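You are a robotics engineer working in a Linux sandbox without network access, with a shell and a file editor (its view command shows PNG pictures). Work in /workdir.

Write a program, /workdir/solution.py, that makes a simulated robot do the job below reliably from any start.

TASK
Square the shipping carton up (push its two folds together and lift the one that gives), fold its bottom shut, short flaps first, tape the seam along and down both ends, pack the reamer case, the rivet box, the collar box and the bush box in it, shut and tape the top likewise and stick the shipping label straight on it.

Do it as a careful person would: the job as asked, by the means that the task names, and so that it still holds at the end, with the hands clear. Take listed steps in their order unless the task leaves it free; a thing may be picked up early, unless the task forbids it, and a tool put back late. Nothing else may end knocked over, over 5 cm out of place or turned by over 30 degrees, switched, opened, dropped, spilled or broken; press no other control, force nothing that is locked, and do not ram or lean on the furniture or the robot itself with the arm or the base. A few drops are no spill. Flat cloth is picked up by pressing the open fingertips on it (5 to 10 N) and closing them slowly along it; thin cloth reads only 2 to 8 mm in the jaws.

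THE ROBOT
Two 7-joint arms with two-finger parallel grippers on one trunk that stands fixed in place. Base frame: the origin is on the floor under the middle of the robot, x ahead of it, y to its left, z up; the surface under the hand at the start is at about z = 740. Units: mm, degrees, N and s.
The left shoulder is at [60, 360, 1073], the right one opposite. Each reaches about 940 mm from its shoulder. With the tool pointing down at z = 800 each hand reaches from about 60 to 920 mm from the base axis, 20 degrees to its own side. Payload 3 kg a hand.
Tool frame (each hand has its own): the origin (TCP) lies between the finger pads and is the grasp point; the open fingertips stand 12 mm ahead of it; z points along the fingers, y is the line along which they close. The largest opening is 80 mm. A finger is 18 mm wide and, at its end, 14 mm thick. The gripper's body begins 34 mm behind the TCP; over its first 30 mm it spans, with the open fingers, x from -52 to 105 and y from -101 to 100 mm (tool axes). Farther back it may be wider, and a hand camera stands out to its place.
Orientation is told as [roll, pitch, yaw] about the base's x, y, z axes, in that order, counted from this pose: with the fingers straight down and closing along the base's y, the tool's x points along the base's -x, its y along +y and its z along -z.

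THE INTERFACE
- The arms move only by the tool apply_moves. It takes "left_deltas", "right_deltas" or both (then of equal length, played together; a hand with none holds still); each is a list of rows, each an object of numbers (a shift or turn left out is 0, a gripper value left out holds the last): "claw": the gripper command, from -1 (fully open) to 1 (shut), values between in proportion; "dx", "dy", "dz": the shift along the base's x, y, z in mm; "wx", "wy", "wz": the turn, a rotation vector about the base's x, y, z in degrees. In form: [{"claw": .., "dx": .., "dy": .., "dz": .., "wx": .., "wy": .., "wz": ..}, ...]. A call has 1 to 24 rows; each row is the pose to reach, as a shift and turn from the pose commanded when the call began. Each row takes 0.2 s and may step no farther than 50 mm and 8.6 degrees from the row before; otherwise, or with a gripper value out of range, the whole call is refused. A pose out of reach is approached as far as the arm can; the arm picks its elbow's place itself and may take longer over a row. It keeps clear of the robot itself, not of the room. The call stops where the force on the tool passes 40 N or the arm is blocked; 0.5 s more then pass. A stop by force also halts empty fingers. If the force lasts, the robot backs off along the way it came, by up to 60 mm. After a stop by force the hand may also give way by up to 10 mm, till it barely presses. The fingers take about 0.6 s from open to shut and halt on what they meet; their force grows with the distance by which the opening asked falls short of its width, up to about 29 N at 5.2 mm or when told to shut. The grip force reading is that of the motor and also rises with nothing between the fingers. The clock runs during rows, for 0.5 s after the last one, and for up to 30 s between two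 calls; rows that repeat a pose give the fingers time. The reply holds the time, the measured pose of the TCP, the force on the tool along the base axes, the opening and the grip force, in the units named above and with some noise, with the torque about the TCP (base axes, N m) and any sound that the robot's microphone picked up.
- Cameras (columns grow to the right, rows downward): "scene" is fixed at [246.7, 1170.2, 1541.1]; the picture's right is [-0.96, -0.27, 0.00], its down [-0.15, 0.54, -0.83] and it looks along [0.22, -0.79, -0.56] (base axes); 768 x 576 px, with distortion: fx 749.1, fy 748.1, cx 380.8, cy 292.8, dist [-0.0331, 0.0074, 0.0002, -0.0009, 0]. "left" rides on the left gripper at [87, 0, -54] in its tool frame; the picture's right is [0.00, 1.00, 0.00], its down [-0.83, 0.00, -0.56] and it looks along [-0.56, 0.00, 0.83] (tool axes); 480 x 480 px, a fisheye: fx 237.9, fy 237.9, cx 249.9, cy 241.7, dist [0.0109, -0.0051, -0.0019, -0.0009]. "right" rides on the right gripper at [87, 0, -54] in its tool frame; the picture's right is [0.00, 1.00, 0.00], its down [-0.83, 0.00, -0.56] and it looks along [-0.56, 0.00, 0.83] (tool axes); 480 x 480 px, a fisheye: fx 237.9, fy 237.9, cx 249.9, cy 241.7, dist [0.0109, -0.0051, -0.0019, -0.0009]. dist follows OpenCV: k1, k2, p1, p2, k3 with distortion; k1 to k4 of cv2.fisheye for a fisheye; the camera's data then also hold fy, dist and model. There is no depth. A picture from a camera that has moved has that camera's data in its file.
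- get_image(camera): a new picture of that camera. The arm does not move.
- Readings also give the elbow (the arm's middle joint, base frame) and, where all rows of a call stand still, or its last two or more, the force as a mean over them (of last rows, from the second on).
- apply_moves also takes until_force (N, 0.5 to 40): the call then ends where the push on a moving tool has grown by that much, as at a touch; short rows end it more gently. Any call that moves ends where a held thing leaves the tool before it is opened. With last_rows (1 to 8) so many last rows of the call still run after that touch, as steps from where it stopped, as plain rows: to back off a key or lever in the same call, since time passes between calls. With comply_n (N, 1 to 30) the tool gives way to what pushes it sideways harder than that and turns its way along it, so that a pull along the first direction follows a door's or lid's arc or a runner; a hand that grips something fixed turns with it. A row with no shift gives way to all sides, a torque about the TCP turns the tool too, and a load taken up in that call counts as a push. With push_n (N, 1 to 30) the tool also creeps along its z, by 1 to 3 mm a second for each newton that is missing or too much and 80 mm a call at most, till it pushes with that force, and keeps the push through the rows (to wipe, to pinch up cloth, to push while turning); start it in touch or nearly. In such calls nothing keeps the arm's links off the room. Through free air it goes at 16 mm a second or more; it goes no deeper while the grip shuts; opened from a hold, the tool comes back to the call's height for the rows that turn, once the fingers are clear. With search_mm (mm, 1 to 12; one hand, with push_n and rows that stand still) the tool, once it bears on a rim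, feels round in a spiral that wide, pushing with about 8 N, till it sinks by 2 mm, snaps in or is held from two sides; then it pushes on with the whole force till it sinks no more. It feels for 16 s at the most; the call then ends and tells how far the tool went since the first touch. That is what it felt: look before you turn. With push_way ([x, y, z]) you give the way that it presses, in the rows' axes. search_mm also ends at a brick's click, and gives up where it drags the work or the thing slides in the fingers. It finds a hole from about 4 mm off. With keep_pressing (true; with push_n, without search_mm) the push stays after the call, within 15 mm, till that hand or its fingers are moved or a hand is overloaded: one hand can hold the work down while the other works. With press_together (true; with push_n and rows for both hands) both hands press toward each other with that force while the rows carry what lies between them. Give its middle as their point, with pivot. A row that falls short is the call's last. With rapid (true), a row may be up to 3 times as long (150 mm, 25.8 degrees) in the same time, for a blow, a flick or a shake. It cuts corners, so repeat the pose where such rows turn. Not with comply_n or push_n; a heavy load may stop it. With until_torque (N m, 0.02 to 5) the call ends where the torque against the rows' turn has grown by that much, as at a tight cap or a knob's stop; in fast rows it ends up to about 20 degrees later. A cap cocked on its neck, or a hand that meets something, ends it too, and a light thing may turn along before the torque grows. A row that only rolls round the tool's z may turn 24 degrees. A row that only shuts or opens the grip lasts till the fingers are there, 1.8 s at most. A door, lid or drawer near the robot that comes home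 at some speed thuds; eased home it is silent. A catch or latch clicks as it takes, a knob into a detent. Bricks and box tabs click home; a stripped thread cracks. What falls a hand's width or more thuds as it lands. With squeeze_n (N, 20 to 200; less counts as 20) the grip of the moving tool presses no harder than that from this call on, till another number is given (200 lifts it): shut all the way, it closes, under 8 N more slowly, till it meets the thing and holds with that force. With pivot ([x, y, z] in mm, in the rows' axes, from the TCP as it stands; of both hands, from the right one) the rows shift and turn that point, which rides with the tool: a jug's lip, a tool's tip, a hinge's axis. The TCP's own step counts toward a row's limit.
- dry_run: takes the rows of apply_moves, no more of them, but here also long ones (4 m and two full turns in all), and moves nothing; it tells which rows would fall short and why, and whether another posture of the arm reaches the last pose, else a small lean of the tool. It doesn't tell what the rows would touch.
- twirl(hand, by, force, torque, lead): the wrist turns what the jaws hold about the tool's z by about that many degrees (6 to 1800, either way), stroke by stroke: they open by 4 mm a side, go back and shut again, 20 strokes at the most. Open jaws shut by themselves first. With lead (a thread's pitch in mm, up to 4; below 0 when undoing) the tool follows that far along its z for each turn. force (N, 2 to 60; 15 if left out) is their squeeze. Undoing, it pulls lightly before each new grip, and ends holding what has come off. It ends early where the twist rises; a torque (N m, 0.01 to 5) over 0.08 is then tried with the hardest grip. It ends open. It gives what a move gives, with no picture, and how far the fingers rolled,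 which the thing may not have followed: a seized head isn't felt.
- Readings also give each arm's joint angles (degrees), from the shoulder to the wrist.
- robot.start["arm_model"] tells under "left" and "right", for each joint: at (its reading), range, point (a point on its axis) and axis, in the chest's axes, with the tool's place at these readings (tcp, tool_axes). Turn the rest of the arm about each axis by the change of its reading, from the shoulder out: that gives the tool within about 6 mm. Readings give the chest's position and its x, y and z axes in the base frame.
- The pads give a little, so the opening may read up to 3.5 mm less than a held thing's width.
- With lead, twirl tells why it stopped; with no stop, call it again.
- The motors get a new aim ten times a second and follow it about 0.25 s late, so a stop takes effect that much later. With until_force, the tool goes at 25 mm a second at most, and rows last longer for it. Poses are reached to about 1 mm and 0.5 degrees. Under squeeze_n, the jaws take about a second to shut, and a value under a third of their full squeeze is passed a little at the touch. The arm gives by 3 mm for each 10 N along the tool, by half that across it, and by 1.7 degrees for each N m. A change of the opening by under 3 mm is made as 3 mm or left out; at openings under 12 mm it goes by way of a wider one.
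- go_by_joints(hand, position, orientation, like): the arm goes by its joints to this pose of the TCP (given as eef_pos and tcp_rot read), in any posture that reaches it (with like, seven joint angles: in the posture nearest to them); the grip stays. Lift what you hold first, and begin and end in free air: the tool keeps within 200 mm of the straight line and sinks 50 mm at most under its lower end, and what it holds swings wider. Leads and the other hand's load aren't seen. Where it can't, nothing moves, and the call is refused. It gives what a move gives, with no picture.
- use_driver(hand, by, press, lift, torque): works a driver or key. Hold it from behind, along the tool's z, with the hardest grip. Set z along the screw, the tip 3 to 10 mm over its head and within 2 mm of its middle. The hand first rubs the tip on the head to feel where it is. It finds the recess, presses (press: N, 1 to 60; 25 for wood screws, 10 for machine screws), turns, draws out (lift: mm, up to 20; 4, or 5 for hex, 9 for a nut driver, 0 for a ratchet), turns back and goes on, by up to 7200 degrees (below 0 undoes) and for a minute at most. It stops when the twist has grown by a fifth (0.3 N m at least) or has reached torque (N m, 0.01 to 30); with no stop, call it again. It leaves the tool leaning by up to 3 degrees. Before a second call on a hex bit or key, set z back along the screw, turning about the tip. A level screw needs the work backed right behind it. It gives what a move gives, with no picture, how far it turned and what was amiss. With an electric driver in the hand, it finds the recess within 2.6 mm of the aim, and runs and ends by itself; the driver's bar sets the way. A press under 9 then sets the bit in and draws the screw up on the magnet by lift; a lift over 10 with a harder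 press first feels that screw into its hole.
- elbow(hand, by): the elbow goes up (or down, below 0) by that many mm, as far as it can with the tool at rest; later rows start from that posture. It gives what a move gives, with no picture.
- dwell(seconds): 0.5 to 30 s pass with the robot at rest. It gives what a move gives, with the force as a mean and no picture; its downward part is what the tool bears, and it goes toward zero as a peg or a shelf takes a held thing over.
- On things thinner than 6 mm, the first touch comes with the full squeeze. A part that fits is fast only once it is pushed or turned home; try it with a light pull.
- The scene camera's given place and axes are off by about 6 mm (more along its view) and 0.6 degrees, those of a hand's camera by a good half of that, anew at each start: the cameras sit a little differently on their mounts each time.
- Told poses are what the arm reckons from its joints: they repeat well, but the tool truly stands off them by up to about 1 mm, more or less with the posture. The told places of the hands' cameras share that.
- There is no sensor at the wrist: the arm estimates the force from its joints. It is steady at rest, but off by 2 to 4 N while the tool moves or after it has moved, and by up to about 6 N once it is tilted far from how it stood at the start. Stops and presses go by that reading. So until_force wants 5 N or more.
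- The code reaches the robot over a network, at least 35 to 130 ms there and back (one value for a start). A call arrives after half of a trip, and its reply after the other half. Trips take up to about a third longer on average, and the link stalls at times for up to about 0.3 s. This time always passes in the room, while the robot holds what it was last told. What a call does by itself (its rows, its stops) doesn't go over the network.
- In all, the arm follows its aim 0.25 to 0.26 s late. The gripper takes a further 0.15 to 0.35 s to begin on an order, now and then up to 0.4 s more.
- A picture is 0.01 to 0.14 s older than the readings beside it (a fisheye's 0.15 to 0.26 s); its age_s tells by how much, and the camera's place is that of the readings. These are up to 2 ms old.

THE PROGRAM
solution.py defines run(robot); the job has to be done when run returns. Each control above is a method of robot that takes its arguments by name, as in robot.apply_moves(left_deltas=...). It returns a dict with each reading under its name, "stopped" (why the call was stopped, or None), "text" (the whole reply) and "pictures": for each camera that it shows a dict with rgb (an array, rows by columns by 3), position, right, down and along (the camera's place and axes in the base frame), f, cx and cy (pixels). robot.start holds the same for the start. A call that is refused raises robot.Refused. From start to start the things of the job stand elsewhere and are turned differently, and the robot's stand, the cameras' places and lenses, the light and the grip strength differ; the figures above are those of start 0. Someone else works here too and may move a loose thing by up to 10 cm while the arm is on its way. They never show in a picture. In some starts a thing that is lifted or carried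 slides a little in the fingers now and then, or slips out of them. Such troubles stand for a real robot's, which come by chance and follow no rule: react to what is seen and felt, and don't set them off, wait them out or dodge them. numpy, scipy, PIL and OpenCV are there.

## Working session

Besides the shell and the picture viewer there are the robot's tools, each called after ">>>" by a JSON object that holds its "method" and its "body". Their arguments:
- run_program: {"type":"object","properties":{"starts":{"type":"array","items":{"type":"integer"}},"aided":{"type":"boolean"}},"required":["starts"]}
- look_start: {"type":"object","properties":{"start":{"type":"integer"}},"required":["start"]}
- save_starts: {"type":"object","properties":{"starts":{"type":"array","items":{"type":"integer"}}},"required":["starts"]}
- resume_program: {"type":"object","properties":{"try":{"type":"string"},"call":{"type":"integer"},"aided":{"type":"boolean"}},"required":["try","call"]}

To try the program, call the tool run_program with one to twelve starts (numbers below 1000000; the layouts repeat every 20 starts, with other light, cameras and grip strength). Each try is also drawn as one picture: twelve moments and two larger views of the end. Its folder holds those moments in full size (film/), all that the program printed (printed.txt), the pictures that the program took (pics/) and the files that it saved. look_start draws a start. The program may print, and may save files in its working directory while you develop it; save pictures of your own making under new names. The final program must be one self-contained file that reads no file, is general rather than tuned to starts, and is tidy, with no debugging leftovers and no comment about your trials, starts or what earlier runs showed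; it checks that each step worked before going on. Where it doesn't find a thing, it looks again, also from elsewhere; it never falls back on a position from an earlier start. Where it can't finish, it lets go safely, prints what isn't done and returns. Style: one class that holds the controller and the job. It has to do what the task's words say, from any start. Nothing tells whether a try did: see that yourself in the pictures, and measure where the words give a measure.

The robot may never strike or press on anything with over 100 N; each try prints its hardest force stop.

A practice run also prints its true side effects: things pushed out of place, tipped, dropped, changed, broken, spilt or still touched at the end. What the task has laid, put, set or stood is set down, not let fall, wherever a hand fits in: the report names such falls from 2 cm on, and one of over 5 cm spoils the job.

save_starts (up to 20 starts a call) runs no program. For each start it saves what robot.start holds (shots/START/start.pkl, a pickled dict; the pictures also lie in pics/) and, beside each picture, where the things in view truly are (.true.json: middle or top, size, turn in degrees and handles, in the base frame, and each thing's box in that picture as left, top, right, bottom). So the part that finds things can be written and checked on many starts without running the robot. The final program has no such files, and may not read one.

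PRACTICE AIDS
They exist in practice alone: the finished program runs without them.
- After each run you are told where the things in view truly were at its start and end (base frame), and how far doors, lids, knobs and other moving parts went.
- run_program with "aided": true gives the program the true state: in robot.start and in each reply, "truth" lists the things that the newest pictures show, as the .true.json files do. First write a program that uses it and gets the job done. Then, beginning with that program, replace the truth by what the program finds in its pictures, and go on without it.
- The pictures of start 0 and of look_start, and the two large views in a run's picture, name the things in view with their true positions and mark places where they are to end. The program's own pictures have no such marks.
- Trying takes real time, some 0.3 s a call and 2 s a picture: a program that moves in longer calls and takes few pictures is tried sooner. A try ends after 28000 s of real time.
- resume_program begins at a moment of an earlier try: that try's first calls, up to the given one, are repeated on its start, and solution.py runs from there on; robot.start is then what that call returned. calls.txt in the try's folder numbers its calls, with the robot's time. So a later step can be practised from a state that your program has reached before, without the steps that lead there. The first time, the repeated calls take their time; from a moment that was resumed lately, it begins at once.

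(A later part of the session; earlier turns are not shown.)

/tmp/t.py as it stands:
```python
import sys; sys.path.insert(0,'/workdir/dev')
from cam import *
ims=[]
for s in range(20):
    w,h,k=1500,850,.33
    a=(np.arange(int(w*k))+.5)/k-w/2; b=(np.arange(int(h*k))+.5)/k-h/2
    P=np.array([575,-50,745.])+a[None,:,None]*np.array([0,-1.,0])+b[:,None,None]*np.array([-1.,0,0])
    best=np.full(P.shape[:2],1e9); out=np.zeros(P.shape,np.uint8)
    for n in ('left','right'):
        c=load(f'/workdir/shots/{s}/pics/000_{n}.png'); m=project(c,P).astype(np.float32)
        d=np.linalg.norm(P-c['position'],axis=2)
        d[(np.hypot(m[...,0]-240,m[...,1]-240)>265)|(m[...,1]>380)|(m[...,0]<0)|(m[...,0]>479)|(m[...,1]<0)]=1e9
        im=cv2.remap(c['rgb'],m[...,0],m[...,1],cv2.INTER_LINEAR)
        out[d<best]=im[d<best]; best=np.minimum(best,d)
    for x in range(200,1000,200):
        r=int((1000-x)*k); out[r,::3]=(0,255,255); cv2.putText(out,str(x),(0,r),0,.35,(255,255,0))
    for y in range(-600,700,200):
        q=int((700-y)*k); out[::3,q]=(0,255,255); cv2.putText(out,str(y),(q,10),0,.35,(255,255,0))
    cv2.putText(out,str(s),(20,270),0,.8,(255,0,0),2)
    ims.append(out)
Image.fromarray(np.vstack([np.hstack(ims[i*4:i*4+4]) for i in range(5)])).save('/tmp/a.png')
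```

```bash
cd /workdir/src; ls -la; cat mk; cat p1_head.py p2_motion.py
```

```text
total 56
drwxr-xr-x 2 agent agent  4096 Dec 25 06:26 .
drwxr-xr-x 9 agent agent  4096 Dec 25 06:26 ..
-rw-r--r-- 1 agent agent  3305 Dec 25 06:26 aid.py
-rwxr-xr-x 1 agent agent   117 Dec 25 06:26 mk
-rw-r--r-- 1 agent agent  3095 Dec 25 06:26 p1_head.py
-rw-r--r-- 1 agent agent  5889 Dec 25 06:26 p2_motion.py
-rw-r--r-- 1 agent agent 23605 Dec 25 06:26 p4_job.py
-rw-r--r-- 1 agent agent   356 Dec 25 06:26 t.py
#!/bin/bash
cd /workdir/src; cat p[1-4]*.py aid.py ${1:-t.py} > ../solution.py; python3 -m py_compile ../solution.py
"""Make up a shipping carton, pack four boxes in it, tape it shut and label it.

Poses are 4 x 4 matrices in the base frame (mm, degrees). The frame of the standing carton
lies in the middle of its walls, with x along the seam, away from the robot, and z up.
"""
import math

import cv2
import numpy as np
from scipy.optimize import least_squares
from scipy.spatial.transform import Rotation

X, Y, Z = np.eye(3)
TABLE = 740.0
DOWN = np.diag([-1.0, 1.0, -1.0])
HANDS = ("left", "right")
SIDE = {"left": 1, "right": -1}


def sin(degrees):
    return math.sin(math.radians(degrees))


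def cos(degrees):
    return math.cos(math.radians(degrees))


def wrap(angle, period=360.0, middle=0.0):
    return (angle - middle + period / 2) % period - period / 2 + middle


def rot(axis, degrees):
    return Rotation.from_rotvec(np.asarray(axis, float) * degrees, degrees=True).as_matrix()


def frame(origin=(0, 0, 0), axes=np.eye(3)):
    pose = np.eye(4)
    pose[:3, :3], pose[:3, 3] = axes, origin
    return pose


def level(x, y, z, yaw=0.0):
    return frame((x, y, z), rot(Z, yaw))


def shift(x, y, z):
    return frame((x, y, z))


def turn(axis, degrees):
    return frame(axes=rot(axis, degrees))


def place(pose, points):
    return np.asarray(points, float) @ pose[:3, :3].T + pose[:3, 3]


def yaw_of(pose):
    return math.degrees(math.atan2(pose[1, 0], pose[0, 0]))


def tool(point, along, x):
    """Tool pose with the TCP at point, the fingers along a direction and the camera toward x."""
    z, x = np.asarray(along, float), np.asarray(x, float)
    return frame(point, np.stack([x, np.cross(z, x), z], 1))


def leaning(outward, lean, tip):
    """Tool that leans outward, camera on that side, with its fingertips' inner edge at tip."""
    outward = np.asarray(outward, float)
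    x, z = outward * cos(lean) - Z * sin(lean), -outward * sin(lean) - Z * cos(lean)
    return tool(np.asarray(tip, float) - 12 * z - 9 * x, z, x)


def gap(start, end):
    """Shift and rotation vector from one pose to another."""
    turning = Rotation.from_matrix(end[:3, :3] @ start[:3, :3].T).as_rotvec(degrees=True)
    return end[:3, 3] - start[:3, 3], turning


def apart(start, end):
    return tuple(np.linalg.norm(part) for part in gap(start, end))


def blend(start, end, share):
    step, turning = gap(start, end)
    return frame(start[:3, 3] + share * step, rot(turning, share) @ start[:3, :3])


def raised(poses, height):
    return [shift(0, 0, height) @ pose for pose in poses]


def rectangle(pose, x0, x1, y0, y1):
    return place(pose, [(x0, y0, 0), (x1, y0, 0), (x1, y1, 0), (x0, y1, 0)])


BOXES = {
    "rivet box": (85, 55, 36),
    "collar box": (70, 50, 36),
    "bush box": (60, 45, 34),
    "reamer case": (125, 40, 24),
}
ON_FLAPS = TABLE + 126  # height of the carton's frame while it stands on its open flaps
ON_BOTTOM = TABLE + 54  # and while it stands on its closed bottom
GUN_GRIP = tool((53, 0, 0), -Z, -X)  # in the gun's frame: mid-handle, x toward the roll
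ROLLER = np.array([236.0, -34.0, 0.0])


class Trouble(Exception):
    """A step did not work."""


class Packer:
    def __init__(self, robot):
        self.robot = robot
        self.now = robot.start
        self.aim = {hand: self.pose(hand) for hand in HANDS}
        self.sounds = ""
        self.mount = {hand: np.eye(4) for hand in HANDS}
        self.boxes = {}
        self.gun = self.label = self.carton = self.spot = None
        self.near_edge = self.left_edge = self.leaflet = None
        self.gun_in_hand = False

    # ---------------------------------------------------------------- moving

    def call(self, name, **arguments):
        reply = getattr(self.robot, name)(**arguments)
        if "left_eef_pos" in reply:
            self.now = reply
        self.sounds += f" {reply.get('heard') or ''}"
        return reply

    def pose(self, hand):
        turned = Rotation.from_euler("xyz", self.now[hand + "_tcp_rot"], degrees=True)
        return frame(self.now[hand + "_eef_pos"], turned.as_matrix() @ DOWN)

    def force(self, hand):
        return np.array(self.now[hand + "_ft_force"])

    def opening(self, hand):
        return self.now[hand + "_opening"]

    def move(self, left=None, right=None, opening=None, mm=40, deg=8, hold=0, **options):
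        """Lead the hands through poses, in step. True if an until_force touch ended the move."""
        paths = {hand: [path] if isinstance(path, np.ndarray) else list(path)
                 for hand, path in zip(HANDS, (left, right)) if path is not None}
        rows, last = [], {hand: self.aim[hand] for hand in paths}
        for index in range(max(map(len, paths.values()))):
            goal = {hand: path[min(index, len(path) - 1)] for hand, path in paths.items()}
            sizes = [apart(last[hand], goal[hand]) for hand in paths]
            count = max(1, math.ceil(max(max(far / mm, angle / deg) for far, angle in sizes) - 1e-6))
            rows += [{hand: blend(last[hand], goal[hand], (k + 1) / count) for hand in paths}
                     for k in range(count)]
            last = goal
        rows += [last] * hold
        for first in range(0, len(rows), 24):
            if self.play(rows[first:first + 24], opening, options):
                return True
        return False

    def play(self, rows, opening, options):
        deltas = {}
        for hand in rows[0]:
            claw = {} if opening is None else {"claw": 1 - opening / 40}
            steps = [np.concatenate(gap(self.aim[hand], row[hand])).tolist() for row in rows]
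            deltas[hand + "_deltas"] = [dict(zip(("dx", "dy", "dz", "wx", "wy", "wz"), step), **claw)
                                        for step in steps]
        reply = self.call("apply_moves", **deltas, **options)
        short = False
        for hand, goal in rows[-1].items():
            far, angle = apart(goal, self.pose(hand))
            give = 6 + 0.6 * np.linalg.norm(self.force(hand))
            short |= "out of reach" in reply["text"] and (far > give or angle > give)
        for hand, goal in rows[-1].items():
            self.aim[hand] = self.pose(hand) if short or reply["stopped"] else goal
        if reply["stopped"] and "until_force" in options:
            return True
        if short or reply["stopped"]:
            raise Trouble(reply["stopped"] or "a pose is out of reach")
        return False

    def both(self, pairs, **options):
        left, right = zip(*pairs)
        return self.move(left, right, **options)

    def one(self, hand, path, **options):
        return self.move(**{hand: path}, **options)

    def grip(self, hand, opening, hold=2):
        self.one(hand, self.aim[hand], opening=opening, hold=hold)
        return self.opening(hand)

    @staticmethod
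    def heading(hand, pose):
        """Yaw of a tool, counted within the travel of that hand's last joint."""
        camera = pose[:2, 0] - pose[:2, 2] * pose[2, 0] / min(pose[2, 2], -0.3)
        return wrap(math.degrees(math.atan2(-camera[1], -camera[0])), 360, -55 * SIDE[hand])

    @staticmethod
    def stretch(hand, pose):
        """Distance from the shoulder to the wrist for a tool pose."""
        return np.linalg.norm(place(pose, (0, 0, -207)) - (60, 360 * SIDE[hand], 1073))

    def route(self, hand, goal, height):
        """Up to a height, across to above the goal, turning the way that the wrist can, and down."""
        start = self.aim[hand]
        above = [shift(0, 0, max(0, height - pose[2, 3])) @ pose for pose in (start, goal)]
        first, second = self.heading(hand, start), self.heading(hand, goal)
        middle = blend(*above, 0.5)
        if abs(first - second) > 140:
            middle[:3, :3] = rot(Z, (first + second) / 2) @ DOWN
        while self.stretch(hand, middle) < 300:
            middle[0, 3] += 10
        return [above[0], middle, above[1], goal]

    def travel(self, left=None, right=None, height=1010, **options):
        goals = {hand: goal for hand, goal in zip(HANDS, (left, right)) if goal is not None}
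        self.move(**{hand: self.route(hand, goal, height) for hand, goal in goals.items()},
                  **{"mm": 48, "deg": 8.4, **options})

    def aside(self, hand, yaw=0):
        """Waiting pose of a hand beside the working spot; yaw counts toward camera outward."""
        middle = 0 if self.spot is None else self.spot[1]
        return frame((480, middle + 340 * SIDE[hand], 1060), rot(Z, -yaw * SIDE[hand]) @ DOWN)

    def stand_by(self, hands=HANDS, yaw=0, **options):
        """Take hands to their waiting poses, with the elbows up."""
        self.travel(**{hand: self.aside(hand, yaw) for hand in hands}, **options)
        for hand in hands:
            joints = self.now[hand + "_joint angles"]
            if max(abs(joints[2]), abs(joints[4])) > 35:
                self.call("go_by_joints", hand=hand, position=self.aim[hand][:3, 3].tolist(),
                          orientation=[0, 0, -yaw * SIDE[hand]], like=[0, 0, 0, 130, 0, 50, -yaw])
```

```bash
cd /workdir/src; cat p4_job.py
```

```text
    # ---------------------------------------------------------------- making room

    @staticmethod
    def clearance(points, outlines):
        """Least distance of points from convex outlines; below zero inside one."""
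        least = np.inf
        for outline in outlines:
            corners = outline[:, :2]
            edges = np.roll(corners, -1, 0) - corners
            offsets = points[:, None, :2] - corners
            along = np.clip((offsets * edges).sum(2) / (edges ** 2).sum(1), 0, 1)
            distance = np.linalg.norm(offsets - along[..., None] * edges, axis=2).min(1)
            inside = (edges[:, 0] * offsets[..., 1] > edges[:, 1] * offsets[..., 0]).all(1)
            least = min(least, np.where(inside, -distance, distance).min())
        return least

    @staticmethod
    def rim(outline, count=6):
        """Points spread along the edges of an outline."""
        edges = np.roll(outline, -1, 0) - outline
        return np.concatenate([outline + edges * k / count for k in range(count)])

    def footprint(self, name, pose=None):
        length, width, _ = BOXES[name]
        pose = self.boxes[name] if pose is None else pose
        return rectangle(pose, -length / 2, length / 2, -width / 2, width / 2)

    def fixtures(self):
        """Outlines of what must stay where it is: gun, label feeder and leaflet."""
        return [rectangle(self.gun, -62, 80, -14, 14), rectangle(self.gun, 77, 187, -30, 80),
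                rectangle(self.gun, 187, 248, -46, 30), rectangle(self.label, -35, 86, -61, 61),
                rectangle(self.leaflet, 0, 200, -215, 215)]

    def choose_spot(self):
        """Where the carton is worked on: clear of the fixtures, its near end within the gun's reach."""
        for x in range(560, 400, -5):
            y = math.sqrt(248 ** 2 - (x - 365) ** 2) - 153
            while self.clearance(self.rim(rectangle(level(x, y, 0), -135, 135, -300, 110), 12),
                                 self.fixtures()[:4]) < 15:
                y += 5
            if self.clearance(self.rim(rectangle(level(x, y, 0), -135, 135, -260, 110)),
                              self.fixtures()[4:]) > 25:
                break
        self.spot = np.array([max(x, self.near_edge + 130), y])

    def slide_path(self, flat):
        """Poses of the flat carton on its way to the working spot, kept off the fixtures."""
        start, goal = flat @ shift(75, 0, 0), level(*self.spot, TABLE, -90) @ shift(75, 0, 0)

        def path(bulge):
            return [frame(math.sin(math.pi * share) ** 0.5 * bulge) @ blend(start, goal, share)
                    @ shift(-75, 0, 0) for share in np.linspace(0, 1, 13)]

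        def merit(bulge):
            rims = [self.rim(rectangle(pose, -105, 255, -126, 126), 10) for pose in path(bulge)[1:]]
            return min(self.clearance(np.concatenate(rims), self.fixtures()), 20) - 0.05 * np.abs(bulge).sum()

        return path(max((np.array([x, y, 0]) for x in range(-90, 1, 30) for y in (0, 30, 60)), key=merit))

    def make_room(self):
        """Set the boxes aside that lie where the carton will be slid, squared and turned."""
        for _ in range(8):
            swept = [rectangle(pose, -105, 255, -126, 126) for pose in self.slide_path(self.carton)]
            here = level(*self.spot, TABLE)
            swept += [rectangle(here, -160, 160, -270, 100), rectangle(here, -100, 100, 0, 140),
                      rectangle(here, -45, 45, 0, 155)]
            blocking = [name for name, pose in self.boxes.items()
                        if self.clearance(self.rim(self.footprint(name)), swept) < 8
                        or not self.reaches("left", pose)]
            if not blocking:
                return
            name = max(blocking, key=lambda name: min(self.best_grasp(name, True)[0], 15)
                       + 0.02 * self.boxes[name][1, 3])
            hand, held = self.pick(name, 18, True)
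            self.set_down(hand, name, held, self.free_place(hand, name, swept))
            self.stand_by([hand] if hand == "right" else [])
        raise Trouble("the boxes could not be moved out of the way")

    def reaches(self, hand, box):
        return all(262 < self.stretch(hand, frame(box[:3, 3] + height * Z, DOWN)) < 790 for height in (0, 100))

    def free_place(self, hand, name, swept):
        others = [self.footprint(other) for other in self.boxes if other != name]
        best, most = None, -np.inf
        for x in np.arange(self.near_edge + 50, 760, 15):
            for y in np.arange(self.spot[1] + 130, self.left_edge - 30, 15):
                for yaw in (0, 90):
                    pose = level(x, y, TABLE + BOXES[name][2], yaw)
                    if not (self.reaches("left", pose) and self.reaches(hand, pose)):
                        continue
                    rim = self.rim(self.footprint(name, pose), 4)
                    room = min(self.clearance(rim, others) - 30, self.clearance(rim, self.fixtures()) - 50,
                               rim[:, 0].min() - self.near_edge - 20, self.left_edge - rim[:, 1].max() - 20)
                    merit = min(room, 8) - 0.01 * (abs(y - self.left_edge) + abs(x - self.spot[0] - 50) / 4)
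                    if merit > most and self.clearance(rim, swept) > 15:
                        best, most = pose, merit
        if best is None:
            raise Trouble(f"there is no free place for the {name}")
        return best

    # ---------------------------------------------------------------- handling the boxes

    def best_grasp(self, name, any_way):
        """Room round the fingers, the grasp in the box's frame and its width, for the freest grasp."""
        length, width, _ = BOXES[name]
        others = [self.footprint(other) for other in self.boxes if other != name] + self.fixtures()
        options = [(shift(x, 0, 0), width, abs(x) / 4) for x in (0, -8, 8, -16, 16)]
        if any_way and length <= 70:
            options.append((turn(Z, 90), length, 5))
        rated = []
        for grasp, span, cost in options:
            fingers = self.rim(rectangle(self.boxes[name] @ grasp, -10, 10, -span / 2 - 22, span / 2 + 22), 3)
            rated.append((min(self.clearance(fingers, others), 10) - cost, grasp, span))
        return max(rated, key=lambda option: option[0])

    def over_box(self, hand, box, depth):
        """Grasp on a box's top, depth deep, with the hand turned the way that suits it and the room."""
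        def merit(pose):
            camera = self.rim(rectangle(pose @ turn(X, 180), 0, 105, -15, 15), 2)
            return (abs(self.heading(hand, pose) + 40 * SIDE[hand])
                    + 200 * (self.clearance(camera, self.fixtures()[4:]) < -40))

        return min((box @ tool((0, 0, 12 - depth), -Z, way * X) for way in (-1, 1)), key=merit)

    def pick(self, name, depth, any_way=False):
        """Grasp a box and lift it. Returns the hand and the tool's pose in the frame of the box's top."""
        for _ in range(4):
            hand = "left" if self.reaches("left", self.boxes[name]) else "right"
            if hand == "right":
                self.travel(left=frame((430, 640, 1120), DOWN))
            for _ in range(4):
                _, grasp, span = self.best_grasp(name, any_way)
                pose = self.over_box(hand, self.boxes[name] @ grasp, depth)
                self.travel(**{hand: shift(0, 0, 90) @ pose}, height=self.safe_height(hand, pose),
                            opening=min(80, span + 16), hold=1)
                before = self.boxes[name]
                self.find_box(name, hand)
                if apart(before, self.boxes[name])[0] < 15:
                    break
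            _, grasp, span = self.best_grasp(name, any_way)
            pose = self.over_box(hand, self.boxes[name] @ grasp, depth)
            self.one(hand, shift(0, 0, depth + 8) @ pose, opening=min(80, span + 16), mm=25)
            if not self.one(hand, pose, mm=5, hold=1, until_force=10):
                if abs(self.grip(hand, 0, 3) - span) < 5:
                    self.one(hand, shift(0, 0, 45) @ pose, mm=15, until_force=30)
                    if self.opening(hand) > span - 5:
                        return hand, np.linalg.inv(self.boxes[name]) @ pose
            self.grip(hand, 80)
            self.one(hand, shift(0, 0, 110) @ pose, hold=1)
            self.find_box(name, hand)
        raise Trouble(f"the {name} could not be picked up")

    def safe_height(self, hand, goal):
        """Low over the boxes for a short way beside the carton, else above everything."""
        start = self.aim[hand]
        flat = self.carton[2, 3] < TABLE + 10
        beside = min(start[1, 3], goal[1, 3]) > self.spot[1] + 280
        return 830 if (flat or beside) and max(start[0, 3], goal[0, 3]) < self.leaflet[0, 3] - 40 else 960

    def set_down(self, hand, name, held, box):
        pose = min((box @ turn(Z, half) @ held for half in (0, 180)),
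                   key=lambda pose: abs(self.heading(hand, pose) + 40 * SIDE[hand]))
        width = self.opening(hand)
        self.travel(**{hand: shift(0, 0, 12) @ pose}, height=self.safe_height(hand, pose))
        self.one(hand, shift(0, 0, -1) @ pose, mm=4, hold=1, until_force=8)
        self.grip(hand, min(80, width + 14))
        self.one(hand, shift(0, 0, 90) @ pose, hold=1)
        self.boxes[name] = box
        self.find_box(name, hand)

    # ---------------------------------------------------------------- squaring and turning

    def slide_flat(self):
        """Press two fingertips on the flat carton and slide it to the working spot."""
        for _ in range(5):
            path = self.slide_path(self.carton)
            far, angle = apart(path[0], path[-1])
            if far < 12 and angle < 4:
                return
            press = tool((75, 0, 17), -Z, -X if yaw_of(self.carton) > -45 else X)
            self.travel(right=self.carton @ shift(0, 0, 20) @ press, height=900, opening=80)
            self.one("right", self.carton @ shift(0, 0, -3) @ press, mm=2, until_force=8)
            press[2, 3] = self.pose("right")[2, 3] - TABLE - 1
            self.one("right", [pose @ press for pose in path], mm=15, deg=5, hold=1)
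            self.one("right", shift(0, 0, 60) @ self.aim["right"])
            self.find_flat()
        raise Trouble("the flat carton could not be slid to the working spot")

    @staticmethod
    def on_folds(flat, angle, lift, pinch, lean_left=0.0, lean_right=0.0):
        """Both hands on the folds of a carton opened by angle, its front wall lifted by lift."""
        corner = np.array([105, 0, 3 * max(cos(lift), cos(angle - lift))])
        first = corner + 210 * np.array([-cos(lift), 0, sin(lift)])
        second = corner + 150 * np.array([cos(angle - lift), 0, sin(angle - lift)])
        inward = pinch * (second - first) / np.linalg.norm(second - first)
        card_left = 3 * max(sin(lift + lean_left), sin(angle - lift - lean_left))
        card_right = 3 * max(sin(angle - lift + lean_right), sin(lift - lean_right))
        left = frame(first + inward, rot(Y, -lean_left)) @ tool((-9 - card_left, 0, 11), -Z, -X)
        right = frame(second - inward, rot(Y, lean_right)) @ tool(
            (9 + card_right, 0, 11 - 5 * min(1, angle / 30) * (angle > lift)), -Z, X)
        left[2, 3] = max(left[2, 3], 1.5 + 12 * cos(lean_left) + 9 * sin(lean_left))
        return flat @ left, flat @ right

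    def square(self, overbend=134):
        """Push the folds together, lift the one that gives, and bend past square so that it stays."""
        flat = self.carton

        def beside(off, height):
            return (flat @ tool((-105 - off, 0, height), -Z, -X), flat @ tool((255 + off, 0, height), -Z, X))

        def opened(angle, lift=None):
            if lift is None:
                lift = np.interp(angle, (22, 40, 60, 90, 110, 130, 150), (22, 28, 30, 39, 48, 62, 74))
            return self.on_folds(flat, angle, lift, 1.5, min(42, max(0, angle - lift - 47)), max(0, lift - 47))

        self.stand_by(yaw=90, opening=60)
        self.both([beside(22, 150), beside(22, 30)])
        self.both([beside(22, 14)], mm=8)
        self.both([beside(9, 14)], mm=4)
        self.both([self.on_folds(flat, 0, 0, 11)], mm=2, hold=2)
        self.both([self.on_folds(flat, a, a, pinch) for a, pinch in ((3, 11), (7, 11), (14, 6), (22, 3))], mm=3)
        self.both([self.on_folds(flat, a, lift, 3) for a, lift in ((30, 26), (40, 28), (50, 29))], mm=8)
        self.both([opened(angle) for angle in np.linspace(60, overbend, 10)], mm=12, hold=1)
        self.call("dwell", seconds=20)
        self.both([opened(angle) for angle in np.linspace(overbend, 104, 6)]
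                  + [opened(*pair) for pair in np.linspace((104, 45), (88, 4), 5)], mm=15, hold=1)
        outward = flat[:3, 0]
        self.move(right=frame(55 * outward - 5 * Z) @ self.aim["right"], mm=8)
        self.move(left=frame(-25 * outward) @ self.aim["left"], mm=6, hold=1)
        self.carton = flat @ shift(12, 0, 78)

    def tip_over(self, start, half_width, across, grasp, goal):
        """Pinch two walls and turn the carton a quarter turn about the line between the hands.

        start has x from the left hand to the right one and z up; its -y side comes up.
        across holds the carton's reach from that line toward +y and toward -z.
        """
        up = np.array([0, -sin(45), cos(45)])

        def hands(pose, off):
            pair = []
            for outward in (-X, X):
                z, x = -(outward + up) * sin(45), (outward - up) * sin(45)
                pair.append(pose @ tool(outward * (half_width + off) + (0, *grasp) - 12 * z + 9 * x, z, x))
            return pair

        path = []
        for angle in range(0, 91, 6):
            height = TABLE + across[0] * sin(angle) + across[1] * cos(angle) + 10
            where = start[:2, 3] + (goal - start[:2, 3]) * angle / 90
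            yaw = -90 + wrap(yaw_of(start) + 90) * (1 - angle / 90)
            path.append(level(*where, height, yaw) @ turn(X, -angle))
        self.both([raised(hands(start, 45), 60), hands(start, 30)], opening=60)
        self.both([hands(start, 10)], mm=10)
        self.both([hands(start, -4)], mm=2.5, hold=2)
        self.both([hands(pose, -4) for pose in path], mm=15, hold=1)
        landed = shift(0, 0, -9.5) @ path[-1]
        self.both([hands(landed, -4)], mm=4, hold=1)
        self.both([hands(landed, 30)], mm=8)
        self.both([raised(hands(landed, 60), 50)])

    def stand_up(self):
        """Stand the tube on its top flaps, then turn it by a flap until the seam points at the robot."""
        self.tip_over(self.carton, 108, (126, 78), (0, 25), self.spot)
        self.carton = level(*self.spot, ON_FLAPS, -90)
        self.stand_by(yaw=90, opening=40)
        self.find_carton("open")
        grasp, goal = tool((0, 76.5, 113), -Z, X), level(*self.spot, ON_FLAPS, -180)
        self.move(right=[self.carton @ shift(0, 0, 60) @ grasp, self.carton @ grasp])
        self.grip("right", 0, 4)
        self.move(right=[blend(self.carton, goal, share) @ shift(0, 0, 1) @ grasp
                         for share in np.linspace(0, 1, 13)], mm=20, hold=1)
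        self.grip("right", 30)
        self.move(right=goal @ shift(0, 0, 60) @ grasp)
        self.carton = level(*self.spot, ON_FLAPS)

    def turn_over(self):
        """Two quarter turns about the long walls' middles, taped end toward the leaflet and down."""
        self.stand_by(yaw=90, opening=60)
        self.find_carton("closed")
        self.tip_over(self.carton @ turn(Z, -90), 78, (108, 126), (0, 15), self.spot + (20, 0))
        lying = level(self.spot[0] + 20, self.spot[1], TABLE + 108, -90)
        self.tip_over(lying, 78, (54, 108), (-25, 0), self.spot)
        self.carton = level(*self.spot, ON_BOTTOM)

    # ---------------------------------------------------------------- folding

    def on_long_flap(self, outward, angle, reach, lean, off=0.0, inside=False):
        """Fingers on a long flap that is folded in by angle, reach from its hinge, off short of it."""
        hinge = 75 * outward + 51 * Z
        along, face = Z * cos(angle) - outward * sin(angle), outward * cos(angle) + Z * sin(angle)
        x, z = outward * cos(lean) - Z * sin(lean), -outward * sin(lean) - Z * cos(lean)
        if inside and angle + lean > 0:
            tip = hinge + 75 * along - off * x + (75 - reach) * z
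        elif inside:
            tip = hinge + reach * along - off * face
        elif angle + lean < 90:
            tip = hinge + reach * along + (3 + off) * face + 18 * x
        else:
            tip = hinge + (reach - 18) * along + (3 + off) * face
        return self.carton @ leaning(outward, lean, tip)

    def spread(self):
        """Bend both long flaps out, which makes room for the hands."""
        def hands(angle, off=0.0):
            return [self.on_long_flap(outward, angle, 55, 35, off, True) for outward in (Y, -Y)]

        self.both([raised(hands(0, -60), 70), raised(hands(0, 8), 35), hands(0, 8)], opening=60)
        self.both([hands(angle) for angle in np.linspace(0, -90, 10)], hold=14)
        self.both([hands(angle) for angle in (-70, -50, -30)]
                  + [raised(hands(-30, -20), 50), raised(hands(-30, -80), 80)])

    def fold_short_flaps(self):
        """Each hand takes one flap, so that their pushes cancel."""
        def hands(angle, off=0.0, height=0.0):
            reach = np.interp(angle, (0, 30, 55, 80), (60, 56, 40, 33))
            pair = []
            for end, outward in ((-X, Y), (X, -Y)):
                along, face = Z * cos(angle) - end * sin(angle), end * cos(angle) + Z * sin(angle)
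                tip = (159 if angle <= 90 else 145) * end + (47 + height) * Z + reach * along + (3 + off) * face
                pair.append(self.carton @ leaning(outward, 30, tip))
            return pair

        self.both([hands(0, 20, 75), hands(0, 12)], opening=80)
        self.both([hands(angle) for angle in (0, 8, 16, 24, 32, 42, 52, 62, 72, 81, 90, 100, 110)], mm=8, hold=10)
        self.both([hands(90), hands(70), hands(50), hands(50, 0, 70)])

    def fold_long_flaps(self):
        """The right hand keeps the short flaps down until the left long flap covers them."""
        def holder(height, y=-40):
            return self.carton @ leaning(-Y, 10, (0, y, height))

        def on(outward, angle, off=0.0):
            return self.on_long_flap(outward, angle, 62, 55, off)

        def approach(outward):
            return [shift(0, 0, 50) @ on(outward, -55, 45), on(outward, -55, 45), on(outward, -55, 8)]

        self.move(left=[shift(0, 130, 0) @ self.aim["left"], approach(Y)[0]])
        self.move(left=approach(Y)[1:], right=[holder(150), holder(105)])
        self.move(right=holder(42), mm=10, hold=1)
        self.move(left=[on(Y, angle) for angle in np.linspace(-50, 70, 13)], hold=1)
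        self.move(right=[holder(95), holder(130, -130)] + approach(-Y))
        self.move(left=[on(Y, angle) for angle in (78, 86, 95)], hold=1)
        self.move(right=[on(-Y, angle) for angle in np.linspace(-50, 95, 15)], hold=1)
        self.call("dwell", seconds=4)
        self.both([(on(Y, angle), on(-Y, angle)) for angle in (80, 65, 50, 35)] + [(on(Y, 35, 60), on(-Y, 35, 60))])

    def fold(self):
        self.fold_short_flaps()
        self.fold_long_flaps()
        self.stand_by(yaw=50)

    # ---------------------------------------------------------------- taping

    def gun_pose(self, origin, x, z, lean, roller, y=0.0):
        """Tool pose that puts the roller at x, y, z of a frame, the handle leaning toward the robot."""
        along = np.array([sin(lean), 0, -cos(lean)])
        axes = np.stack([along, np.cross(-Y, along), -Y], 1)
        return origin @ frame(np.array([x, y, z]) - axes @ roller, axes) @ GUN_GRIP

    def take_gun(self):
        for _ in range(4):
            self.travel(right=self.gun @ shift(35, 0, 190) @ GUN_GRIP, opening=56, hold=1)
            self.find_gun()
            grasp = self.gun @ GUN_GRIP
            self.move(right=shift(0, 0, 45) @ grasp)
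            if not self.move(right=grasp, mm=5, hold=1, until_force=10) and abs(self.grip("right", 0, 4) - 22) < 3:
                self.gun_in_hand = True
                self.move(right=raised([grasp], 30) + raised([grasp], 230), mm=25)
                return
            self.grip("right", 56)
        raise Trouble("the tape gun could not be picked up")

    def return_gun(self):
        grasp = self.gun @ GUN_GRIP
        self.move(right=raised([grasp], 230) + raised([grasp], 15))
        self.move(right=shift(0, 0, -1) @ grasp, mm=4, hold=1, until_force=12)
        self.grip("right", 56)
        self.gun_in_hand = False
        self.move(right=shift(0, 0, 200) @ grasp)

    def feel_roller(self):
        """Touch the table with the roller, which tells how far it stands out from the hand."""
        table = level(*self.spot, TABLE)

        def above(height):
            return self.gun_pose(table, 0, 11 + height, 10, ROLLER, -190)

        self.move(right=[above(110), above(12)], hold=2)
        free = self.force("right")[2]
        if not self.move(right=above(-15), mm=1, until_force=6):
            raise Trouble("the tape gun has slipped")
        self.call("dwell", seconds=0.5)
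        longer = self.pose("right")[2, 3] - above(0)[2, 3] + 0.05 * (self.force("right")[2] - free)
        self.move(right=above(200))
        return ROLLER + longer * X

    def run_tape(self, roller):
        """Up the far wall, along the seam, down the near wall, and tilt the gun to cut."""
        carton = self.carton

        def gun(x, z, lean, y=0.0):
            return self.gun_pose(carton, x, z, lean, roller, y)

        def on_both_flaps(height):
            return carton @ leaning((-sin(40), cos(40), 0), 30, (-50, 0, height))

        def on_left_flap(height, y=55):
            return carton @ leaning(Y, 50, (0, y, height))

        self.move(left=[on_both_flaps(170), on_both_flaps(110)], opening=60)
        self.move(left=on_both_flaps(62), mm=10)
        self.move(left=on_both_flaps(45), mm=3, hold=1)
        self.move(right=[gun(140, 80, 6, -170), gun(140, 60, 6), gun(132, 6, 6)], hold=1)
        self.sounds = ""
        self.move(right=gun(103, 6, 6), mm=4, hold=2)
        self.move(right=gun(103, 46, 6), mm=4)
        self.move(right=[gun(106, 54, 6), gun(108, 60, 6), gun(106, 62.5, 8)], mm=3)
        self.move(right=gun(50, 62.5, 10), mm=7)
        self.move(left=[on_both_flaps(90), on_left_flap(110, 70), on_left_flap(70)])
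        self.move(left=on_left_flap(45), opening=80, mm=5, hold=1)
        self.move(right=[gun(0, 62, 25), gun(-60, 61, 38), gun(-104, 61.5, 42)], mm=10)
        self.move(right=[gun(-112, 66, 48), gun(-118, 64, 58), gun(-122, 58, 70), gun(-122, 44, 80)], mm=5, deg=6)
        self.move(right=gun(-113, 44, 80), mm=2, hold=2)
        self.move(right=gun(-113, 0, 80), mm=4, hold=1)
        unbroken = "snap" not in self.sounds
        self.move(right=[gun(-119, 0, 70), gun(-118, 0, 55)], deg=6)
        self.sounds = ""
        for lean in (46, 39, 32):
            if "snap" not in self.sounds:
                self.move(right=gun(-117, 0, lean), deg=4, hold=1)
        cut = "snap" in self.sounds
        self.move(right=[gun(-150, 0, 40), gun(-150, 90, 25)], mm=20)
        self.move(left=[on_left_flap(90), on_left_flap(170, 160)], right=[gun(-120, 100, 15), gun(-40, 100, 5, -230)])
        return unbroken and cut

    def tape(self):
        self.take_gun()
        roller = self.feel_roller()
        self.find_carton("folded")
        self.run_tape(roller)
        self.return_gun()
```

```bash
cd /workdir/src; cat aid.py t.py; cat ../lg
```

```text
import time
np.set_printoptions(precision=1,suppress=True,linewidth=200)
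class Dev(Packer):
    TRUTH=True
    def __init__(s,robot):
        s.f=open('log.txt','a'); s.n=0; s.T={}; s.note(robot.start); super().__init__(robot)
    def log(s,*a): print(*a,file=s.f,flush=True)
    def note(s,o):
        for t in o.get('truth') or []: s.T[t['name'].replace('shipping carton ','')]=t
    def call(s,name,**kw):
        import sys
        o=super().call(name,**kw); s.n+=1; s.note(o)
        f=sys._getframe(1)
        while f.f_code.co_name in('call','play','move','one','both','grip','travel','look','pic'): f=f.f_back
        if 'left_eef_pos' in o and name!='get_image':
            hs=[h for h in HANDS if h+'_deltas' in kw or kw.get('hand')==h] or HANDS
            s.log(f"#{s.n} t={o['time_s']} {f.f_code.co_name}",*[f"{h[0].upper()} {np.round(o[h+'_eef_pos']).astype(int)} {np.round(o[h+'_tcp_rot']).astype(int)} F{np.round(o[h+'_ft_force']).astype(int)} M{o[h+'_torque']} o{o[h+'_opening']:.0f} Q{np.round(o[h+'_joint angles']).astype(int)}" for h in hs],o['stopped'] or '',
              *[f'{k}: {v}' for k,v in o.items() if not any(k.startswith(p) for p in('left_','right_','chest','time_s','stopped','text','truth','pictures','right joints','left joints'))])
        return o
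    def pic(s,c='scene'):
        o=s.call('get_image',camera=c); out=[]
        for t in o.get('truth') or []:
            n=t['name']
            if n=='shipping carton': out.insert(0,f"carton {t['centre']} yaw {t['yaw']} tilt {t['tilt']}")
            elif 'now' in t: out.append(''.join(w[0] for w in n.split()[2:]).replace('bbf','Bb').replace('btf','Bt').replace('bw','Bw')+f"={t['now']:.1f}")
        s.log(f'#{s.n} PIC',c,' '.join(sorted(out))); return o
    def tf(s,n,dz=0,dyaw=0,key='centre'):
        t=s.T[n]; p=t[key] if key=='centre' else t[key][0]
        return level(p[0],p[1],p[2]+dz,t['yaw']+dyaw)
    def nominal(s):
        s.gun=level(417,-492,769); s.label=level(727,-385,815); s.leaflet=level(784,-35,TABLE); s.near_edge=310; s.left_edge=460
        s.boxes={'reamer case':level(722,-3,764,-104),'rivet box':level(564,312,776,-18),'collar box':level(654,226,776,-5),'bush box':level(416,327,774,-97)}
        s.choose_spot(); s.log('spot',s.spot)
    def find_box(s,name,hand): s.pic(hand); s.boxes[name]=s.tf(name,BOXES[name][2]/2); s.log('   ',name,s.T[name]['centre'],s.T[name]['yaw'],s.T[name]['tilt'])
    def find_gun(s): s.pic('right'); s.gun=s.tf('red tape gun',key='handles')
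    def find_flat(s): s.pic('scene'); s.carton=s.tf('shipping carton',-2)
    def find_carton(s,kind):
        s.pic('scene'); c=s.tf('shipping carton'); w=s.T['left wall']['now'] if 'left wall' in s.T else 90
        p=np.array(s.T['shipping carton']['centre'],float); q=np.array(s.T['back wall']['centre'],float)
        if abs(np.linalg.norm(p-q)-153)>6: s.log('   stale back wall'); q=p-153*c[:3,1]*np.sign(c[:3,1]@(p-s.carton[:3,3]))
        m=(p+q)/2; s.carton=level(m[0],m[1],s.carton[2,3],wrap(yaw_of(c),180,yaw_of(s.carton))); s.log('    K',s.carton[:3,3],yaw_of(s.carton),'shear',w)
def dev(job):
    def run(robot):
        s=Dev(robot)
        try: job(s)
        except Trouble as e:
            s.log('TROUBLE',e,s.now['text'][:0]); s.pic('scene'); s.pic('left'); s.pic('right')
    return run
@dev
def run(s):
    s.nominal(); s.find_flat(); s.stand_by(); s.make_room(); s.stand_by(); s.slide_flat(); s.square(); s.pic()
    s.stand_up(); s.pic(); s.find_carton('open'); s.spread(); s.find_carton('spread'); s.fold(); s.pic(); s.tape(); s.pic()
    s.travel(left=frame([s.spot[0]-190,s.spot[1],1000],DOWN)); s.pic('left')
    s.turn_over(); s.pic()
#!/bin/bash
d=$(ls -d /workdir/runs/${1}* | tail -1); sed 's/M\[[^]]*\]//g; s/Q\[[^]]*\]//g; s/  */ /g; s/\[ /[/g' $d/log.txt | cut -c1-${2:-230}
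```

```bash
cd /workdir; ./lg 037 200 | head -50; ls runs/037_start16/pics | head -30
```

```text
spot [560. 0.2]
#1 PIC scene Bb=0.0 Bt=0.0 Bw=178.0 carton [502.0, -30.0, 742.0] yaw -90.0 tilt 0 ftf=0.0
#2 t=2.1 stand_by L [480 340 1060] [0 0 0] F[1 0 0] o80 R [480 -340 1060] [0 0 0] F[0 0 0] o80 
#3 t=6.5 pick L [722 -3 848] [0 0 -104] F[0 0 0] o56 
#4 PIC left Bt=0.0 Bw=178.0 carton [502.0, -30.0, 742.0] yaw -90.0 tilt 0 ftf=0.0 lbf=0.0 ltf=0.0 lw=2.0 rtf=-0.0
 reamer case [722.0, -3.0, 752.0] -104.0 0
#5 t=7.8 pick L [722 -3 784] [0 0 -104] F[1 -1 0] o56 
#6 t=9.8 pick L [723 -3 765] [1 0 -104] F[1 -1 1] o56 stopped in row 7 (left hand): the force on the tool changed by as much as was asked; the commanded pose now lies on the row's line, as far along a
#7 t=11.4 pick L [723 -4 766] [1 0 -104] F[0 0 0] o80 
#8 t=12.8 pick L [722 -3 868] [0 0 -104] F[1 0 -1] o80 
#9 PIC left Bt=0.0 Bw=178.0 carton [502.0, -30.0, 742.0] yaw -90.0 tilt 0 fbf=0.0 ftf=0.0 lbf=0.0 ltf=0.0 lw=2.0
 reamer case [722.0, -3.0, 752.0] -104.0 0
#10 t=14.9 pick L [722 -3 848] [0 0 -104] F[2 0 0] o56 
#11 PIC left Bt=0.0 Bw=178.0 carton [502.0, -30.0, 742.0] yaw -90.0 tilt 0 ftf=0.0 lbf=0.0 ltf=0.0 lw=2.0 rtf=-0.0
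 reamer case [722.0, -3.0, 752.0] -104.0 0
#12 t=16.2 pick L [722 -3 785] [0 0 -104] F[2 1 -1] o56 
#13 t=18.5 pick L [722 -4 760] [1 0 -104] F[1 0 1] o56 stopped in row 7 (left hand): the force on the tool changed by as much as was asked; the commanded pose now lies on the row's line, as far along 
#14 t=19.9 pick L [722 -4 760] [1 0 -104] F[1 0 1] o80 
#15 t=21.3 pick L [722 -3 868] [0 0 -104] F[0 -1 0] o80 
#16 PIC left Bt=0.0 Bw=178.0 carton [502.0, -30.0, 742.0] yaw -90.0 tilt 0 fbf=0.0 ftf=0.0 lbf=0.0 ltf=0.0 lw=2.0
 reamer case [722.0, -3.0, 752.0] -104.0 0
#17 t=23.4 pick L [722 -3 848] [0 0 -104] F[1 0 -1] o56 
#18 PIC left Bt=0.0 Bw=178.0 carton [502.0, -30.0, 742.0] yaw -90.0 tilt 0 ftf=0.0 lbf=0.0 ltf=0.0 lw=2.0 rtf=-0.0
 reamer case [722.0, -3.0, 752.0] -104.0 0
#19 t=24.8 pick L [722 -3 784] [0 0 -104] F[1 0 1] o56 
#20 t=26.8 pick L [723 -3 760] [1 0 -104] F[0 0 4] o56 
#21 t=28.6 pick L [722 -3 758] [0 0 -104] F[-1 -1 3] o40 
#22 t=30.9 pick L [722 -3 803] [0 0 -104] F[1 0 -2] o40 
#23 t=35.3 set_down L [630 401 770] [0 0 0] F[0 -1 -2] o40 
#24 t=37.0 set_down L [630 401 758] [0 0 0] F[2 -1 0] o40 stopped in row 5 (left hand): the force on the tool changed by as much as was asked; the commanded pose now lies on the row's line, as far alo
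#25 t=38.4 set_down L [630 401 758] [0 0 0] F[2 -1 0] o54 
#26 t=39.8 set_down L [630 400 848] [0 0 0] F[2 -1 -1] o54 
#27 PIC left Bb=0.0 Bt=0.0 Bw=178.0 ltf=0.0 lw=2.0
 reamer case [630.0, 401.0, 752.0] 0.0 0
000_left.json
000_left.png
000_right.json
000_right.png
000_scene.json
000_scene.png
001_scene.json
001_scene.png
005_left.json
005_left.png
011_left.json
011_left.png
013_left.json
013_left.png
019_left.json
019_left.png
021_left.json
021_left.png
033_left.json
033_left.png
```

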